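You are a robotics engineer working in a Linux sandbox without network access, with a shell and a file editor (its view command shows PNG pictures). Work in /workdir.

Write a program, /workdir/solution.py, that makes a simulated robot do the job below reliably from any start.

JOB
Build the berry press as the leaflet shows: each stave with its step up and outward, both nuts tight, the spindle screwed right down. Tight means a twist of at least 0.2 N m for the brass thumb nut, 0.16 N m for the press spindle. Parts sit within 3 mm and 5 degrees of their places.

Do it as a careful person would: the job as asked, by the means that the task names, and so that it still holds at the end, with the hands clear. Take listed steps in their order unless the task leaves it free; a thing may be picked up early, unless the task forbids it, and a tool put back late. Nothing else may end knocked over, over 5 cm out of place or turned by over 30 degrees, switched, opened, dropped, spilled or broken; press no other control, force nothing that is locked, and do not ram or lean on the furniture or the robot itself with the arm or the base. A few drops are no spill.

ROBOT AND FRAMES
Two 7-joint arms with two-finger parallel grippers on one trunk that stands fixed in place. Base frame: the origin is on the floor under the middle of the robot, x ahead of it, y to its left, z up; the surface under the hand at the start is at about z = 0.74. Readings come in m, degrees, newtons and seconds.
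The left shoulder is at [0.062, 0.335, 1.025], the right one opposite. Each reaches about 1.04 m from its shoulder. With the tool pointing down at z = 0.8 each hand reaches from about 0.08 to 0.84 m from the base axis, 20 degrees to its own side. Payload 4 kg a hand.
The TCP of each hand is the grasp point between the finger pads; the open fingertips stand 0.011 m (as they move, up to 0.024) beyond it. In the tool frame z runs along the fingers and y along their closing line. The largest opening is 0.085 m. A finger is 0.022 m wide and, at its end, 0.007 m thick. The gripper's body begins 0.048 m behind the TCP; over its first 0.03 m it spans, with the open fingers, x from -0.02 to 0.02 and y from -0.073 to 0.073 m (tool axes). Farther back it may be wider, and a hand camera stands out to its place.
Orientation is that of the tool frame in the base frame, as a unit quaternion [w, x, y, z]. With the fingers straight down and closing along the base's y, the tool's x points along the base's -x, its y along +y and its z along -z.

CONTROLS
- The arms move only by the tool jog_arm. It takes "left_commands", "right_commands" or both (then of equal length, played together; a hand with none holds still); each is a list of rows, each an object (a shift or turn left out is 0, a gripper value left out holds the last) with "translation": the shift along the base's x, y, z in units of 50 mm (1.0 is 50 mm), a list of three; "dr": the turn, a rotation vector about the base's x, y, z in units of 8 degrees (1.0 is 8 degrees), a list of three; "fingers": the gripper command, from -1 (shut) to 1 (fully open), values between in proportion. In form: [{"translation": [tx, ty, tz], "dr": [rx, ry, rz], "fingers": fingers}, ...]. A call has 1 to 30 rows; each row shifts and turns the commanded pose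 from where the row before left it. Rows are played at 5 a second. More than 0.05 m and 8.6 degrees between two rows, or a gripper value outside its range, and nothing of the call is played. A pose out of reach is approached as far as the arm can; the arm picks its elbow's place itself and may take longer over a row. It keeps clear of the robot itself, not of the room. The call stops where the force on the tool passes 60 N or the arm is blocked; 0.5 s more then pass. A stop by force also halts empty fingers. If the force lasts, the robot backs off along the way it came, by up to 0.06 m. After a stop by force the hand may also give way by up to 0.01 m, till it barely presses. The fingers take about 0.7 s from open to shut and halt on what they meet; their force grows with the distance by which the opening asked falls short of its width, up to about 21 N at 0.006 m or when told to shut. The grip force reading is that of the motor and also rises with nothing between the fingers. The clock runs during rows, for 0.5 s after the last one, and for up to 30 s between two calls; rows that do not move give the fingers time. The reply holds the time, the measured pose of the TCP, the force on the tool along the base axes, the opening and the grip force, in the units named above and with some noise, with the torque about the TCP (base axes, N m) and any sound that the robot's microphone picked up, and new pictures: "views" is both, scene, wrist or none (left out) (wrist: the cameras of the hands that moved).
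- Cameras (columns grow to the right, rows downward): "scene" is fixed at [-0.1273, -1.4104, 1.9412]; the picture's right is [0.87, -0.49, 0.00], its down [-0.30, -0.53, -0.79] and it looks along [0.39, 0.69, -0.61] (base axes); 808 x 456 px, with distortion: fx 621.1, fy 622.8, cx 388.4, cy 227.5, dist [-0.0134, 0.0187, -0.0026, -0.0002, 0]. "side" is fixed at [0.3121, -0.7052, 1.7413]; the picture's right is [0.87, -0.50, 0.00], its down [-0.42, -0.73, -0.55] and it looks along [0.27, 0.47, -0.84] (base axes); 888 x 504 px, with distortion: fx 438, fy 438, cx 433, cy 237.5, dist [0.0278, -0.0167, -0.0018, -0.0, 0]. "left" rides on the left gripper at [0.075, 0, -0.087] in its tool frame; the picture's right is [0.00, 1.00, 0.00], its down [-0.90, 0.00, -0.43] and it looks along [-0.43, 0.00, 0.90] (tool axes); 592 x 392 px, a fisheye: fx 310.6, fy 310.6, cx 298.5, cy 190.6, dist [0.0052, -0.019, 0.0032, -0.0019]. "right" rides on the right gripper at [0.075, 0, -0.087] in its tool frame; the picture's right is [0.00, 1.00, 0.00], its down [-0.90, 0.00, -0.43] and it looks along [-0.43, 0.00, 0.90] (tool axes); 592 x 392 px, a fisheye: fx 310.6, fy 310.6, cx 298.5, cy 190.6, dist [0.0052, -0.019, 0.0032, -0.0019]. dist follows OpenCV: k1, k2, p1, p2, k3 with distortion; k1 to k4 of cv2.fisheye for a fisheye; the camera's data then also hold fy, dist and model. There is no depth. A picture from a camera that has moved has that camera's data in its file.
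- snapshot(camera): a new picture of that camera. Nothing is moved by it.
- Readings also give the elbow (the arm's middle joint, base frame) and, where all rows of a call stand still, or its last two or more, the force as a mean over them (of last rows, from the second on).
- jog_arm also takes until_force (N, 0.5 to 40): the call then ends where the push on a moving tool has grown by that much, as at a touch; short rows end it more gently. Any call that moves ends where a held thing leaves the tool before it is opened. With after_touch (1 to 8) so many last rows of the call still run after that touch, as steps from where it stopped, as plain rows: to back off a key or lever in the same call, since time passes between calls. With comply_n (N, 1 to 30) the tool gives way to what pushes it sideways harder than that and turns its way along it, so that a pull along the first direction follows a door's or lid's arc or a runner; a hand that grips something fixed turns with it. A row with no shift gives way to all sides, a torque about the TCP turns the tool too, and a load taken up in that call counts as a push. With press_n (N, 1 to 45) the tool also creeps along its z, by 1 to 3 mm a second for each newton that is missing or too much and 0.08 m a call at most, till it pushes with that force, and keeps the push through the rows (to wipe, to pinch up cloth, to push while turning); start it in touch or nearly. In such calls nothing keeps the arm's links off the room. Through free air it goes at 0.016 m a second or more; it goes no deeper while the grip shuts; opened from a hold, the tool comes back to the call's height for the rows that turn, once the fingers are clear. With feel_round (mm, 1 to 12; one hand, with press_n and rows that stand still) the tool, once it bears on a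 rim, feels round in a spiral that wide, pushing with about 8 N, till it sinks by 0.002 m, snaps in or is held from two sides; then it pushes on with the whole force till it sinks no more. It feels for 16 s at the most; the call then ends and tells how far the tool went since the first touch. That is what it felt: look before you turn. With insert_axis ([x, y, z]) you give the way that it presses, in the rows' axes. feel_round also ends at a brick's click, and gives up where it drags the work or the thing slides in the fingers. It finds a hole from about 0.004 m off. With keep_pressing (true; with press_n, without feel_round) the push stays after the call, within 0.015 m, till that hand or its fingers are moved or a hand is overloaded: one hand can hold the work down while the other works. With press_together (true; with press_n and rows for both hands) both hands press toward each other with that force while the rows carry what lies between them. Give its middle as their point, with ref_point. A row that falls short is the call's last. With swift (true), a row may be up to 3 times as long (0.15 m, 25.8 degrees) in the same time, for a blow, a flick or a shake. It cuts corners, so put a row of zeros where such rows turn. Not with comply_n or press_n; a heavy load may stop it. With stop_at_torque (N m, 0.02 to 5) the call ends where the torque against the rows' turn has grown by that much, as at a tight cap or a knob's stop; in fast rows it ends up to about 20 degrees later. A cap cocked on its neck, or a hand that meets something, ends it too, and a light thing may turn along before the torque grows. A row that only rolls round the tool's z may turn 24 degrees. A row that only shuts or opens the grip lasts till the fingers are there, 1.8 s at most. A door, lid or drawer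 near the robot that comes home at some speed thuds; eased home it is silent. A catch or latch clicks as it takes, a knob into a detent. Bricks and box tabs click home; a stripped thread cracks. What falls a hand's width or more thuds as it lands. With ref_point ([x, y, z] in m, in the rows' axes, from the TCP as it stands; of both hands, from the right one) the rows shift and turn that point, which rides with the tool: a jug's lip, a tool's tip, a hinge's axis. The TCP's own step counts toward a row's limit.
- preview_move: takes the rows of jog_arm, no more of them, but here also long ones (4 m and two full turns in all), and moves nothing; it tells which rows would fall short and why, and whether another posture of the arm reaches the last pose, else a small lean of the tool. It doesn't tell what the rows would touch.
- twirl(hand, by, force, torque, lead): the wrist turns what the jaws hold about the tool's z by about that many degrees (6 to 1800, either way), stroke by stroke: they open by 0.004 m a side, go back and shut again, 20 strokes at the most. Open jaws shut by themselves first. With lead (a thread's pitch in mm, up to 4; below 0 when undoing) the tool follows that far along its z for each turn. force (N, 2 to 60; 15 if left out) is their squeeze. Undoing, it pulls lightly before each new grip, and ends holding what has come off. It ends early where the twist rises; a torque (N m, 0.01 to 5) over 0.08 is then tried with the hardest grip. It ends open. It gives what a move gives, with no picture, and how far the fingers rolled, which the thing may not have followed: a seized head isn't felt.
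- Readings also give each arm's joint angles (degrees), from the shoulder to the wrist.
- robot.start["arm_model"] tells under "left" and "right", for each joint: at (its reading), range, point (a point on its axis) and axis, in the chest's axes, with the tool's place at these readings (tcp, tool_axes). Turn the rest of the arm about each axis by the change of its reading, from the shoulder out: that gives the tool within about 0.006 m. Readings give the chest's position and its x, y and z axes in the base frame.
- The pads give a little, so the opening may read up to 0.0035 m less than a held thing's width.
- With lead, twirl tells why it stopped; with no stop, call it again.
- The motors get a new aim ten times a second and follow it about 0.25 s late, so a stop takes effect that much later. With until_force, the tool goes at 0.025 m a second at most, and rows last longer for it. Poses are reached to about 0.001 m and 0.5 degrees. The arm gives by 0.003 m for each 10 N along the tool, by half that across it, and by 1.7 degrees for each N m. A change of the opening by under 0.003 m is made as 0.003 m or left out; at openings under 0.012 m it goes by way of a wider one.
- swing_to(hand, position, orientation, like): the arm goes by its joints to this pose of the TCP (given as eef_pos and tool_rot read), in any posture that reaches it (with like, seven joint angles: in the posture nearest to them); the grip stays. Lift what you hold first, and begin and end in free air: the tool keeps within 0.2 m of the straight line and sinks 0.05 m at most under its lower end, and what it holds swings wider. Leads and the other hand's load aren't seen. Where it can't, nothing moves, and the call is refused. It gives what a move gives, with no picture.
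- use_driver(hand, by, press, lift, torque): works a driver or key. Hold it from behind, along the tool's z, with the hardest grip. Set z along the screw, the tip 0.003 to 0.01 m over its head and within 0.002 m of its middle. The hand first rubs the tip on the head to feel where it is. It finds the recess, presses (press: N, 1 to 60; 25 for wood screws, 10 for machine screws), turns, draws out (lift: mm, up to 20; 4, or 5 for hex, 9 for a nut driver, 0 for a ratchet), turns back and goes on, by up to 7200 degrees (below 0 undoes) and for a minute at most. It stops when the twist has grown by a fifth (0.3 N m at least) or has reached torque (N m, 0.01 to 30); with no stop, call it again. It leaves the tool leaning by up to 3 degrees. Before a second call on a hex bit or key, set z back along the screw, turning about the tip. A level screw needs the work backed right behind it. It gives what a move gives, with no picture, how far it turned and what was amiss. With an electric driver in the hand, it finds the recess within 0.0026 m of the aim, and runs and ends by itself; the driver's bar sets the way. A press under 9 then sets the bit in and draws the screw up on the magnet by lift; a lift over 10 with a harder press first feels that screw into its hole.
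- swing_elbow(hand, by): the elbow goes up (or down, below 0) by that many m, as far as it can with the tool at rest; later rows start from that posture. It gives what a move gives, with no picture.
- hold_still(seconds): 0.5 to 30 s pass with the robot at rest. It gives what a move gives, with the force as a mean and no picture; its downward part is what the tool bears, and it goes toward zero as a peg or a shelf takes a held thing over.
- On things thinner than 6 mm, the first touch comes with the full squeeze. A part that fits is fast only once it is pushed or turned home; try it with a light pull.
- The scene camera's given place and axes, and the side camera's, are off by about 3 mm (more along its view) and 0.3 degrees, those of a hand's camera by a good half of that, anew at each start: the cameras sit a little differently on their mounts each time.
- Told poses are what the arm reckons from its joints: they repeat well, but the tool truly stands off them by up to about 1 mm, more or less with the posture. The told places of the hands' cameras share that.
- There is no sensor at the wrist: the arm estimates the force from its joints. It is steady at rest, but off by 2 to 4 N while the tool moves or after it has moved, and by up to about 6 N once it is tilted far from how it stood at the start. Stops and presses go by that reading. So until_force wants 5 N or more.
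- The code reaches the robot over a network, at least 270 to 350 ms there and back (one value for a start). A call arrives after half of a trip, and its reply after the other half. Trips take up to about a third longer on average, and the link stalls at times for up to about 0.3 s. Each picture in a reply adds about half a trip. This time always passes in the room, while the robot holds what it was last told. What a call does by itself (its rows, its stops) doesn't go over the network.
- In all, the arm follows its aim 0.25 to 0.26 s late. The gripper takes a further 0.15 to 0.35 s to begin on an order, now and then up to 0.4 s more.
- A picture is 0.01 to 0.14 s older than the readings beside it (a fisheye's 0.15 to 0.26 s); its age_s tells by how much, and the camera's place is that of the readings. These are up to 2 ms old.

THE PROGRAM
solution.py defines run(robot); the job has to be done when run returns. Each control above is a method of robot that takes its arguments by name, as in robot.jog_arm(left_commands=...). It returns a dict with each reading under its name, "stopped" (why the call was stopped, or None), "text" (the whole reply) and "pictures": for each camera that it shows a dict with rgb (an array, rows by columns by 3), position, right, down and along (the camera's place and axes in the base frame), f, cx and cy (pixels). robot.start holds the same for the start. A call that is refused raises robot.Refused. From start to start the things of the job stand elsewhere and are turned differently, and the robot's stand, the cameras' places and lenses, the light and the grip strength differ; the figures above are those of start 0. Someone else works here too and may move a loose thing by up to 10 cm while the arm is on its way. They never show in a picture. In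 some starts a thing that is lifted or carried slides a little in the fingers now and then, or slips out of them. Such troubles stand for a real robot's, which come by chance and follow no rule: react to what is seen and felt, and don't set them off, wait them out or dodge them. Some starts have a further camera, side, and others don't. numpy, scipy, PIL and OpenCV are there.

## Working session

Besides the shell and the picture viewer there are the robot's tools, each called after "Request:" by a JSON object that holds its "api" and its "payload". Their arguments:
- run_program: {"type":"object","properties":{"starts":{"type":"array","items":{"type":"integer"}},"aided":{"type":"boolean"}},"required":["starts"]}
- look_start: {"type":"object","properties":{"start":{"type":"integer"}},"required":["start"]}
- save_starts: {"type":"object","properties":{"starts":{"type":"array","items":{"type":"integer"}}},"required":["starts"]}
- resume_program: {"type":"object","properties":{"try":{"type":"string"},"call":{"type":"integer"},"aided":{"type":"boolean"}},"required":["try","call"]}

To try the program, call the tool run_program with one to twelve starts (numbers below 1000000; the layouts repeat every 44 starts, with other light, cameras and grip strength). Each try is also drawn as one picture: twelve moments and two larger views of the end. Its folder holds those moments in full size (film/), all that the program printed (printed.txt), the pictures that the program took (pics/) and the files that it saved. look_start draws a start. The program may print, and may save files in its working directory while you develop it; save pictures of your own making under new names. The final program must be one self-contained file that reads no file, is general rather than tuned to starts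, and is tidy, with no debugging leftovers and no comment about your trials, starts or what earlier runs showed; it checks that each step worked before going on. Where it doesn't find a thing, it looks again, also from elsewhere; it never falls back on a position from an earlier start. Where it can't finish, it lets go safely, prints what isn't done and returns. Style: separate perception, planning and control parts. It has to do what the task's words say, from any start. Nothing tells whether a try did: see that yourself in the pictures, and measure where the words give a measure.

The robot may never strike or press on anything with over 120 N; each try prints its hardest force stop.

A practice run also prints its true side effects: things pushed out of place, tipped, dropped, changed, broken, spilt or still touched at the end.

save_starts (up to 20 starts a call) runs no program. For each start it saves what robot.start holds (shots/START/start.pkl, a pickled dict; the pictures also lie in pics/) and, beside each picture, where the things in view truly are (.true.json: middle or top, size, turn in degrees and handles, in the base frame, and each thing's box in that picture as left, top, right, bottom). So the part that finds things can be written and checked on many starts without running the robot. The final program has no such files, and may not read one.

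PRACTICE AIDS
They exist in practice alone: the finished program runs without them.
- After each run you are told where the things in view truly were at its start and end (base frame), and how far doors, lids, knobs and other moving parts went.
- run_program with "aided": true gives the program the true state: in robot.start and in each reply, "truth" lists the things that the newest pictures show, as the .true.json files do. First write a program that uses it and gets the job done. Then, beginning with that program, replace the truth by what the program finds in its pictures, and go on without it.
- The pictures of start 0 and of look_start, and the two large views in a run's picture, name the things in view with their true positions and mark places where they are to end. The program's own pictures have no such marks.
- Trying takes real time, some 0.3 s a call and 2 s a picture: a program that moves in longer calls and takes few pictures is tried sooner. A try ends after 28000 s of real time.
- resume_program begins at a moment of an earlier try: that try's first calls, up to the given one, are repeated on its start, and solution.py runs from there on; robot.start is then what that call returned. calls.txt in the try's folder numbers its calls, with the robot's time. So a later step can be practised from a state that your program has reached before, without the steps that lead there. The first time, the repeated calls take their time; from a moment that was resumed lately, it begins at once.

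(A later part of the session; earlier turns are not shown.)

```bash
cd /workdir; ls; wc -l src/*
```

```text
build.py
dev
lg
mk.sh
mont.py
pics
runs
shots
solution.py
src
start0
v
   275 src/a_geometry.py
   123 src/b_shapes.py
   291 src/c_vision.py
   483 src/d_scene.py
   467 src/e_planning.py
   184 src/f_control.py
   297 src/g_skills.py
   351 src/h_job.py
  2471 total
```

```bash
cd /workdir; cat src/d_scene.py
```

```text
CELL = 0.003
CELLS = np.stack(np.meshgrid(np.arange(0.2, 1.1, CELL), np.arange(-0.9, 0.8, CELL), indexing="ij"), axis=-1)
LEVELS = (0.005, 0.011, 0.021, 0.034, 0.06, 0.09, 0.118)
HUE = {"base": "warm", "rack": "warm", "block": "warm", "stamp": "warm", "post": "warm", "stave": "warm",
       "nut": "brass", "beam": "green", "hoop": "green", "pan": "plain", "spindle": "plain", "leaflet": "plain"}
CONTRAST = {kind: {"warm": WARM, "brass": WARM, "green": GREEN}.get(hue) for kind, hue in HUE.items()}
PLAIN_SHAPES = {"base": SHAPES["base"][:1], "pan": [Tube(0.06, (0.015, 0.025))],
                "leaflet": [Box((0, 0.02), (-0.21, 0.21), (0, 0.006))]}
SEARCH_YAWS = {"base": range(0, 180, 4), "rack": range(90, 270, 4), "beam": range(0, 180, 4), "block": range(0, 90, 10),
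               "leaflet": range(-40, 41, 3), "spindle": range(0, 360, 10)}
ON_TABLE = (0.004, 0.004, 0, 0, 0, 4)


def tints(view, blur):
    """Each pixel's warmth, greenness and brightness, judged against the table's own colour."""
    log = np.log(cv2.GaussianBlur(view.rgb, (0, 0), blur) + 6)
    tint = np.dstack([log[..., 0] - log[..., 2], log[..., 1] - (log[..., 0] + log[..., 2]) / 2, log.mean(axis=2)])
    seen = tint[view.free > 0]
    return tint - np.median(seen[seen[:, 0] < np.percentile(seen[:, 0], 25)], axis=0)


def hues(view):
    """How far each pixel is of each hue."""
    warmth, green, _ = np.moveaxis(tints(view, 0.7), -1, 0)
    return {"table": (1 - ramp(warmth, 0.25, 0.35)),
            "warm": ramp(warmth, 0.55, 0.85),
            "brass": ramp(warmth, 0.45, 0.75) * ramp(green, 0.13, 0.25),
            "green": ramp(green, 0.08, 0.22) * (1 - ramp(warmth, 0.4, 0.6)),
            "plain": ramp(warmth, 0.2, 0.35) * (1 - ramp(warmth, 0.8, 1.0))}


@functools.lru_cache(maxsize=None)
def template(kind, yaw):
    """For each level that cuts the thing: which cells lie in it, and which in a band round it."""
    thing = Thing(kind, frame(yaw=yaw) @ REST_POSES[kind][0], PLAIN_SHAPES.get(kind))
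    count = int(np.abs(thing.surface(0.02)[:, :2]).max() / CELL) + 7
    axis = CELL * np.arange(-count, count + 1)
    cuts = {}
    for level in LEVELS:
        points = np.stack(np.meshgrid(axis, axis, [level], indexing="ij"), axis=-1)[:, :, 0]
        inside = (thing.distance(points) < 0.0003).astype(np.uint8)
        if inside.any():
            away = CELL * cv2.distanceTransform(1 - inside, cv2.DIST_L2, 5)
            cuts[level] = inside.astype(np.float32), ((away > 0.005) & (away < 0.015)).astype(np.float32)
    return cuts


class Survey:
    """Views of the whole table, in which things are found by their hue and bulk."""

    def __init__(self, views):
        self.views = views
        self.hues = [hues(view) for view in views]
        self.pixels = {level: [self._cell_pixels(view, level) for view in views] for level in LEVELS}
        self.table = self._find_table()
        self.open = [self._on_table(view) for view in views]

    @staticmethod
    def _cell_pixels(view, level):
        return view.project(np.dstack([CELLS, np.full(CELLS.shape[:2], TABLE_Z + level)])).astype(np.float32)

    def _levelled(self, images, level):
        return np.array([cv2.remap(image, pixels, None, cv2.INTER_LINEAR)
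                         for image, pixels in zip(images, self.pixels[level])])

    def _find_table(self):
        """The corners of the table's top."""
        seen = self._levelled([view.free for view in self.views], LEVELS[0])
        blue = (seen * self._levelled([hue["table"] for hue in self.hues], LEVELS[0])).sum(axis=0)
        mask = cv2.morphologyEx((blue > 0.7 * seen.sum(axis=0) + 0.1).astype(np.uint8), cv2.MORPH_OPEN, np.ones((9, 9)))
        _, labels, stats, _ = cv2.connectedComponentsWithStats(mask)
        if len(stats) < 2:
            raise Trouble("the table is not seen")
        cells = CELLS[labels == 1 + stats[1:, cv2.CC_STAT_AREA].argmax()]
        return cv2.boxPoints(cv2.minAreaRect(cells.astype(np.float32)))

    def _on_table(self, view):
        """1 where a pixel of the view looks at the table or at something on it."""
        rows, columns = np.indices(view.free.shape)
        places = view.on_level(np.dstack([columns, rows]), TABLE_Z)
        return view.free * (inset(self.table, places) > 0.002).astype(np.float32)

    def discount(self, thing):
        """Leaves the pixels that show this thing out of further searches."""
        for view, mask in zip(self.views, self.open):
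            mask *= 1 - view.silhouette(thing)

    def _evidence(self, hue, level):
        """For each cell: whether the views show the hue there on the whole, and whether all of them do."""
        seen = self._levelled(self.open, level)
        shown = self._levelled([hues[hue] for hues in self.hues], level)
        mean = ((seen * shown).sum(axis=0) + 0.01) / (seen.sum(axis=0) + 0.1)
        return mean, np.minimum(mean, np.where(seen > 0.9, shown, 1).min(axis=0))

    def guesses(self, kind, count=3):
        """The likeliest places of a thing of this kind, each as a score up to 1 and the thing."""
        evidence = functools.lru_cache(maxsize=None)(lambda level: self._evidence(HUE[kind], level))
        best, yaws = np.full(CELLS.shape[:2], -1.0), np.zeros(CELLS.shape[:2])
        for yaw in SEARCH_YAWS.get(kind, (0,)):
            cuts = template(kind, yaw)
            area, band_area = (sum(cut[k].sum() for cut in cuts.values()) for k in (0, 1))
            score = sum(cv2.filter2D(evidence(level)[0], -1, inside / area)
                        - cv2.filter2D(evidence(level)[1], -1, band / band_area) for level, (inside, band) in cuts.items())
            yaws[score > best] = yaw
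            best = np.maximum(best, score)
        found = []
        for _ in range(count):
            cell = np.unravel_index(best.argmax(), best.shape)
            found.append((best[cell], Thing(kind, frame((*CELLS[cell], TABLE_Z), yaws[cell]) @ REST_POSES[kind][0])))
            best[np.linalg.norm(CELLS - CELLS[cell], axis=-1) < 0.025] = -1
        return found

    def share(self, hue, points, others):
        """How much of the hue the views show at each of these points."""
        seen = np.array([view.shows(points, others) for view in self.views])
        shown = np.array([view.sample(hues[hue], view.project(points)) for view, hues in zip(self.views, self.hues)])
        return (seen * shown).sum(axis=0) / (seen.sum(axis=0) + 0.1)

    def fitted(self, thing, others):
        return fit_outline(thing, self.views, ON_TABLE, others, CONTRAST[thing.kind], (4, 3, 2), frame(place_of(thing.pose)))

    def turned_right(self, thing, others):
        """Settles what a thing's bulk leaves open: where the base's close pins, the spout and the steps point."""
        if thing.kind == "pan":
            spout = sum(self.share("plain", apply(thing.pose, ring(r, 0.014, 180)), others) for r in (0.078, 0.085, 0.092))
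            return thing.pose @ frame(yaw=2 * np.argmax(sum(np.roll(spout, k) for k in range(-2, 3))))
        poses = [thing.pose, thing.pose @ frame(yaw=180)]
        if thing.kind == "base":
            pins = [(x, y, BASE_TOP + z) for x, y in PINS for z in (0.004, 0.008)]
            return max(poses, key=lambda pose: self.share("brass", apply(pose, pins), others).sum())
        if thing.kind == "rack":
            return max(poses, key=lambda pose: self.fitted(filled_rack(pose), others).support)
        return thing.pose

    def confirms(self, thing, others):
        """Whether the thing is still where it is thought to be."""
        fit = self.fitted(thing, others)
        return fit.good(0.35) and gap(fit.pose, thing.pose) < 0.006

    def find(self, kind, others):
        """A thing of this kind that is not among the others, or None."""
        best, best_merit = None, 0.9
        for score, guess in self.guesses(kind):
            if score > 0.3 and score + 1 > best_merit:
                fit = self.fitted(guess, others)
                if fit.count >= 12 and score + fit.support > best_merit:
                    best, best_merit = guess.at(fit.pose), score + fit.support
        if best is not None and kind in ("base", "pan", "rack"):
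            best.pose = self.turned_right(best, others)
            best.pose = self.fitted(filled_rack(best.pose) if kind == "rack" else best, others).pose
        return best


DETAILS = {"base": SHAPES["base"][1:3], "beam": [BUSH]}
IN_HAND = {"stave": (0.0015, 0.0008, 0.001, 1, 2, 0.5), "post": (0.002, 0.001, 0.0005, 1, 3, 0),
           "stamp": (0.002, 0.001, 0.001, 1, 3, 0), "beam": (0.002, 0.001, 0.001, 1, 2, 1),
           "hoop": (0.002, 0.002, 0.002, 5, 5, 3), "pan": (0.003, 0.003, 0.003, 4, 4, 3),
           "nut": (0.002, 0.0005, 0.0005, 0, 0, 0), "spindle": (0.002, 0.001, 0.002, 1.5, 3, 8)}
NEAR, FAR = (8, 4, 3, 2), (20, 12, 8, 4, 3, 2)


def locate_face(nut, views, freedom, others, pivot=None):
    """Fits a nut by its top face, which is as a rule brighter than all round it."""
    if unit(views[0].eye - place_of(nut.pose)) @ nut.pose[:3, 2] < 0.3:
        return fit_outline(nut, views, freedom, others, None, (6, 4, 3, 2), pivot)
    face = Thing("nut", nut.pose, [NUT_FACE])
    fit = fit_outline(face, views, freedom, others, BRIGHT, (6, 4, 3, 2), pivot)
    return fit if fit.good(0.45) else fit_outline(face, views, freedom, others, None, (6, 4, 3, 2), pivot)


def locate(thing, views, others):
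    """Fits a thing that rests on something level, first as a whole and then by its finest marks."""
    pivot = frame(place_of(thing.pose))
    if thing.kind == "pan":
        fit = fit_holes(thing, views, ON_TABLE, others, (4, 3, 2), pivot)
        return fit if fit.good(0.7) else fit_holes(search_holes(thing, views[0]), views, ON_TABLE, others)
    fit = fit_outline(thing, views, ON_TABLE, others, CONTRAST[thing.kind], NEAR, pivot)
    if not fit.good(0.6):
        fit = max(fit, fit_outline(thing, views, ON_TABLE, others, None, NEAR, pivot),
                  fit_outline(thing, views, ON_TABLE, others, CONTRAST[thing.kind], FAR, pivot), key=lambda fit: fit.support)
    if thing.kind == "nut":
        face = locate_face(thing.at(fit.pose), views, (0.002, 0.002, 0, 0, 0, 0), others, pivot)
        return face if face.good() else fit
    if thing.kind in DETAILS:
        details = Thing(thing.kind, fit.pose, DETAILS[thing.kind])
        fine = fit_outline(details, views, (0.001, 0.001, 0, 0, 0, 0.5 * (thing.kind == "base")), others, None, (3, 2))
        return Fit(fine.pose, (fit.support + fine.support) / 2, fit.count) if fine.good() else fit
    return fit


def locate_held(thing, views, others):
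    """Fits a part in the hand that took the first of the views."""
    tool, axis = views[0].tool, thing.pose[:3, 2]
    pivot = frame(apply(tool, (0, 0, fingertip(views[0].opening) - 0.008)))
    across = unit(np.cross(tool[:3, 1], axis))
    pivot[:3, :3] = np.stack([across, np.cross(axis, across), axis], axis=1)
    freedom = np.array(IN_HAND[thing.kind])
    if thing.kind == "pan":
        fit = fit_holes(thing, views, freedom, (), (4, 3, 2), pivot)
        drooping = (thing.at(pivot @ turned((angle, 0, 0)) @ inverse(pivot) @ thing.pose) for angle in range(-20, 21, 5))
        return fit if fit.good(0.8) else max((fit_holes(search_holes(pan, views[0]), views, freedom, (), (4, 3, 2), pivot)
                                              for pan in drooping), key=lambda fit: fit.support)
    if thing.kind == "nut":
        return locate_face(thing, views, freedom, others, pivot)
    if len(views) > 1:
        others = [*others, Thing("gripper", tool, gripper(tool, views[0].opening).solids[:9])]
    elif thing.kind == "spindle":
        freedom *= (0.1, 0.2, 1, 0.1, 0.05, 0)
    fit = fit_outline(thing, views, freedom, others, None, (6, 4, 3, 2), pivot)
    if fit.good(0.7):
        return fit
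    guesses = (pivot @ turned((0, swing, 0)) @ inverse(pivot) @ raised(thing.pose, -slide)
               for swing in range(-30, 31, 10) for slide in (0, 0.005, 0.01, 0.016))
    slid = max((fit_outline(thing.at(guess), views, 2 * freedom, others, None, (10, 6, 4, 3, 2), pivot) for guess in guesses),
               key=lambda fit: fit.count * (fit.support - 0.5))
    return slid if slid.good(max(0.6, fit.support + 0.15), fit.count / 2) else fit


def presence(thing, views, others):
    """How well the views show a part at its place in the press, where it has little play."""
    if thing.kind == "pan":
        return fit_holes(thing, views, (0.002, 0.002, 0, 0, 0, 2), others, (4, 3, 2)).support
    return np.mean([fit_outline(thing, views, (0.0007, 0.0007, 0.001, 1.5, 1.5, 1.5), others, contrast, (4, 3, 2)).support
                    for contrast in (None, CONTRAST[thing.kind])])


def locate_hanging(thing, views, others, height):
    """Fits a part that may have stuck on its way down, at most this high over its place."""
    return max((fit_outline(thing.at(raised(thing.pose, by)), views, (0.0015, 0.0015, 0.005, 3, 3, 1), others,
                            CONTRAST[thing.kind], (12, 8, 4, 3, 2)) for by in steps(0, height, 0.008)), key=lambda fit: fit.support)


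def locate_on_axis(thing, views):
    """Fits the height and turn of a nut or the spindle on its thread."""
    guesses = [thing.at(raised(thing.pose, by)) for by in (0, -0.004, 0.004)]
    if thing.kind == "nut":
        fits = (locate_face(guess, views, (0.002, 0.002, 0.005, 0, 0, 0), ()) for guess in guesses)
    else:
        fits = (fit_outline(guess, views, (0.0003, 0.0003, 0.005, 0, 0, 6), (), None, (8, 5, 3, 2)) for guess in guesses)
    return max(fits, key=lambda fit: fit.support)


# Warmth, greenness and brightness of each kind: their means and their spreads.
WOOD, PAINT = ((1.15, 0.08, -0.2), (0.22, 0.05, 0.5)), ((0.1, 0.42, -0.4), (0.22, 0.16, 0.6))
COLOURS = {"stave": ((0.82, 0.1, 0.3), (0.2, 0.035, 0.45)), "post": WOOD, "stamp": WOOD, "hoop": PAINT, "beam": PAINT,
           "nut": ((1.7, 0.38, -0.2), (0.5, 0.15, 0.6)), "spindle": ((0.38, -0.02, -0.3), (0.1, 0.03, 0.9)),
           "pan": ((0.45, 0.0, -0.1), (0.15, 0.04, 0.7))}
# The turns and flips about its middle that a part's bulk leaves open, and the marks that tell them apart.
ROLLS = {"stave": [(0, 0, 45), (0, 0, 90), (0, 0, 135)], "spindle": [(0, 0, 45), (0, 0, -45)],
         "beam": [(45, 0, 0), (90, 0, 0), (135, 0, 0)], "nut": [(90, 0, 0), (0, 90, 0), (45, 45, 0), (45, -45, 0)]}
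FLIPS = {"stave": [(180, 0, 0), (0, 180, 0), (0, 0, 180)], "beam": [(180, 0, 0)], "nut": [(180, 0, 0)]}
TELLTALES = {"stave": [LEDGE], "beam": [BUSH]}


def expected(view, things, table):
    """For each pixel: how far off the known things or the table are there (0 if neither is), and which it shows."""
    rays = view.rays(np.dstack(np.indices(view.free.shape)[::-1]))
    depth = (TABLE_Z - view.eye[2]) / np.minimum(rays[..., 2], -1e-3)
    kinds = np.where(inset(table, view.eye + depth[..., None] * rays) > 0.002, "table", "").astype("U8")
    for thing in things:
        area, entry = view.silhouette(thing) > 0, np.full(depth.shape, np.inf)
        entry[area] = thing.entries(view.eye, rays[area]).min(axis=0)
        kinds[entry < depth] = thing.kind
        depth = np.minimum(depth, entry)
    return depth * view.free * ~np.isin(kinds, ("", "leaflet")), kinds


def misfit(colours, mean, spread):
    """The negative logarithm of a normal density, but for a constant."""
    off = np.subtract(colours, mean)
    return (np.sum(off @ np.linalg.inv(spread) * off, axis=-1) + np.linalg.slogdet(spread)[1]) / 2


def votes(view, kind, depth, kinds):
    """For each pixel: up to 1 if it looks like a part of this kind, down to -1 if like what is expected there."""
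    tint, mean, spread = tints(view, 0.9), COLOURS[kind][0], np.diag(COLOURS[kind][1]) ** 2
    unlike = np.full(depth.shape, misfit(mean, mean, spread) + 4.5)
    for known in np.unique(kinds[depth > 0]):
        area = (kinds == known) & (depth > 0)
        colours = tint[area]
        if len(colours) > 30:
            off = np.abs(colours[:, 0] - np.median(colours[:, 0]))
            for _ in range(3):
                usual = colours[off <= np.percentile(off, 75)]
                off = misfit(colours, usual.mean(axis=0), 2 * np.cov(usual.T) + np.diag((0.025, 0.008, 0.05)) ** 2)
            unlike[area] = np.minimum(unlike[area], off)
    return np.tanh((unlike - misfit(tint, mean, spread)) / 2) * (kinds != kind)


@functools.lru_cache(maxsize=None)
def probes(kind):
    """Points in a part, and points in a shell round it."""
    thing = Thing(kind, np.eye(4))
    low, high = thing.surface().min(axis=0), thing.surface().max(axis=0)
    points = np.random.default_rng(0).uniform(low - 0.012, high + 0.012, (20000, 3))
    distance = thing.distance(points)
    return points[distance < 0][:100], points[(distance > 0.004) & (distance < 0.012)][:100]


def resting_poses(thing, others):
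    """The poses in which a part would fill much the same room and rest on what is under its middle."""
    middle = middle_of(thing)
    drops = [other.entries(middle, -UP[None]).min() for other in others]
    for floor, rest in itertools.product({TABLE_Z, max([TABLE_Z, *(middle[2] - np.array(drops))])}, REST_POSES[thing.kind]):
        points, place = thing.at(rest).surface(0.015), (*middle[:2], floor)
        misses = [np.abs(thing.distance(apply(frame(place, yaw), points))).mean() for yaw in range(0, 360, 5)]
        if min(misses) < 0.005:
            yield from (frame(place, 5 * np.argmin(misses) + turn) @ rest for turn in (0, 180))


def locate_free(thing, views, others):
    """Fits a part that may lie in any pose, trying the ways round that its bulk leaves open."""
    marked = Thing(thing.kind, thing.pose, thing.solids + TELLTALES.get(thing.kind, []))
    middle = frame(middle_of(thing.at(np.eye(4))))
    views = sorted(views, key=lambda view: view.shows(thing.surface(), others).mean()
                   / np.linalg.norm(view.eye - middle_of(thing)) ** 2)[-4:]

    def merit(fit, bonus=0.0):
        return fit.count * (fit.support + bonus - 0.4)

    def best_turn(pose, turns, slides, radii):
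        pivots = [pose @ middle @ frame(slide * UP) @ turned(turn) for turn in [(0, 0, 0), *turns] for slide in slides]
        return max((fit_outline(marked.at(pivot @ inverse(middle)), views, (0.005, 0.005, 0.006, 6, 6, 12), others, None, radii, pivot)
                    for pivot in pivots), key=merit)

    rolled = best_turn(thing.pose, ROLLS.get(thing.kind, []), (0,), (10, 6, 4, 3, 2))
    free = best_turn(rolled.pose, FLIPS.get(thing.kind, []), (0, -0.007, 0.007), (6, 4, 3, 2))
    resting = [fit_outline(marked.at(pose), views, ON_TABLE, others, None, NEAR, frame(middle_of(thing.at(pose))))
               for pose in resting_poses(thing.at(free.pose), others)]
    return max([free, *resting], key=lambda fit: merit(fit, 0.08 * (fit is not free)))


class Hunt:
    """A search for a part that may lie anywhere in any pose, by its colour where the known things do not explain it."""

    def __init__(self, views, kind, others, table):
        self.views, self.kind, self.others = views, kind, others
        self.random = np.random.default_rng(len(views))
        self.maps = []
        for view in views:
            depth, kinds = expected(view, others, table)
            self.maps.append(np.dstack([depth, votes(view, kind, depth, kinds)]).astype(np.float32))

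    def evidence(self, points):
        """For each point: the mean and the least vote of the views that see it."""
        total, count, least = -0.5, 1, 1
        for view, image in zip(self.views, self.maps):
            depth, vote = np.moveaxis(view.sample(image, view.project(points)), -1, 0)
            seen = depth > np.linalg.norm(points - view.eye, axis=-1)
            total, count, least = total + seen * vote, count + seen, np.minimum(least, np.where(seen, vote, 1))
        return total / count, np.minimum(least, total / count)

    def scores(self, turns, places):
        inside, outside = (points @ np.swapaxes(turns, 1, 2) + places[:, None] for points in probes(self.kind))
        return self.evidence(inside)[0].mean(axis=1) - np.maximum(self.evidence(outside)[1], 0).mean(axis=1)

    def seeds(self):
        """Points that may lie in the part, and how likely each is."""
        points = []
        for view, image in zip(self.views, self.maps):
            chances = (image[..., 0] > 0) * cv2.erode(np.maximum(image[..., 1], 0), np.ones((2, 2))).astype(float) + 1e-9
            rows, columns = np.unravel_index(self.random.choice(chances.size, 8000, p=chances.ravel() / chances.sum()), chances.shape)
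            reach = image[rows, columns, 0] - 0.2 * self.random.random(len(rows)) ** 3
            points.append(view.eye + reach[:, None] * view.rays(np.stack([columns, rows], axis=1)))
        points = np.vstack(points)
        points = points[np.argsort(-self.evidence(points)[0])[:15000]]
        return points, self.evidence(points[:, None] + 0.003 * np.vstack([np.eye(3), -np.eye(3)]))[0].mean(axis=1)

    def guess(self, seeds):
        """Scatters poses over the seeds and breeds the best of them. Gives a score up to 1 and the thing."""
        inside = probes(self.kind)[0]
        middle, turns = inside.mean(axis=0), Rotation.random(1500, self.random)
        places = self.random.choice(seeds, 1500) - turns.apply(self.random.choice(inside, 1500))
        for spread in (1, 1, 1, 0.7, 0.7, 0.5, 0.35, 0.2, 0):
            scores = self.scores(turns.as_matrix(), places)
            best = np.argsort(-scores)[:20].repeat(20)
            noise = spread * self.random.normal(size=(400, 6)) * (np.arange(400) % 20 > 0)[:, None]
            middles = places[best] + turns[best].apply(middle) + 0.007 * noise[:, :3]
            turns = Rotation.from_rotvec(0.2 * noise[:, 3:]) * turns[best]
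            places = middles - turns.apply(middle)
        return scores.max(), Thing(self.kind, frame(places[0]) @ turned(turns[0].as_rotvec(degrees=True)))

    def guesses(self, count=4):
        points, chances = self.seeds()
        for _ in range(count):
            away = np.linalg.norm(points - points[chances.argmax()], axis=1)
            score, thing = self.guess(points[(away < 0.05) & (chances > chances.max() - 0.3)])
            chances[(thing.distance(points) < 0.012) | (away < 0.02)] = -1
            yield score, thing

    def turned_right(self, thing):
        """Turns the pan to where its spout is, and a part with like ends so that its top is up or toward the robot."""
        if thing.kind == "pan":
            spout = sum(self.evidence(apply(thing.pose, ring(r, 0.014, 180)))[0] for r in (0.078, 0.085, 0.092))
            return thing.at(thing.pose @ frame(yaw=2 * np.argmax(sum(np.roll(spout, k) for k in range(-2, 3)))))
        if thing.kind in ("post", "hoop") and thing.pose[:3, 2] @ (-0.3, 0, 1) < 0:
            return thing.at(shifted(thing.pose @ turned((180, 0, 0)), 2 * (middle_of(thing) - place_of(thing.pose))))
        return thing

    def find(self):
        """The part, or None."""
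        best, best_merit = None, 0.6
        for score, guess in sorted(self.guesses(), key=lambda pair: -pair[0]):
            if score + 0.9 > best_merit:
                fit = locate_free(guess, self.views, self.others)
                merit = fit.support + self.scores(fit.pose[None, :3, :3], fit.pose[None, :3, 3])[0]
                if fit.count >= 12 and merit > best_merit:
                    best, best_merit = self.turned_right(guess.at(fit.pose)), merit
        return best


STAVES = [f"stave {k}" for k in range(1, 11)]
POSTS, NUTS = ["post 1", "post 2"], ["nut 1", "nut 2"]
LOOSE = ["pan", "beam", "hoop", "stamp", "block", *POSTS, *STAVES, "spindle", *NUTS]


def kind_of(name):
    return name.split()[0]


class Scene:
    """What is known of the table and of the things on it, by name. Held things are not in it.

    `fitted` names the parts that have been checked in their places in the press,
    `handled` the part that was last in hand.
    """

    def __init__(self):
        self.things, self.fitted, self.handled, self.table = {}, set(), None, None

    def __getitem__(self, name):
        if name not in self.things:
            raise Trouble(f"the {name} has not been found")
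        return self.things[name]

    def others(self, *names):
        return [thing for name, thing in self.things.items() if name not in names]

    def obstacles(self, *names):
        return np.vstack([np.zeros((0, 3)), *(thing.surface() for thing in self.others(*names))])

    def riders(self, name):
        """The parts that move when this thing does."""
        if name == "rack" and name in self.things:
            return [stave for stave in STAVES if stave in self.things
                    and self[name].distance(place_of(self[stave].pose)) < 0]
        kinds = {"base": SHAPES, "pan": ("stave", "hoop", "stamp")}.get(name, ())
        return [part for part in self.fitted if kind_of(part) in kinds]

    def put(self, name, pose):
        motion = pose @ inverse(self[name].pose)
        for moved in (name, *self.riders(name)):
            self[moved].pose = motion @ self[moved].pose

    def _confirmed(self, name, survey):
        return name in self.things and survey.confirms(self[name], self.others(name))

    def update(self, survey):
        """Checks all things against a survey and searches the table for those that are not where they were.
        The part that was last in hand may have fallen anywhere, so it is left for a closer search."""
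        self.table = survey.table
        for name in ("base", "leaflet", "rack"):
            found = None if self._confirmed(name, survey) else survey.find(name, self.others(name, *self.riders(name)))
            if found is not None and name in self.things:
                turn = 0 if abs(wrap(yaw_of(found.pose) - yaw_of(self[name].pose))) < 90 else 180
                self.put(name, found.pose @ frame(yaw=turn))
            elif found is not None:
                self.things[name] = found
                if name == "rack":
                    self.things.update(zip(STAVES, (Thing("stave", found.pose @ slot) for slot in RACK_SLOTS)))
            if name in self.things:
                survey.discount(self[name])
        lost = [name for name in LOOSE if name not in self.fitted and (name == self.handled or not self._confirmed(name, survey))]
        self.things = {name: thing for name, thing in self.things.items() if name not in lost}
        for thing in self.others("base", "leaflet", "rack"):
            survey.discount(thing)
        for name in lost:
            found = None if name in (self.handled, *STAVES) else survey.find(kind_of(name), self.others())
            if found is not None:
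                self.things[name] = found
                survey.discount(found)
```

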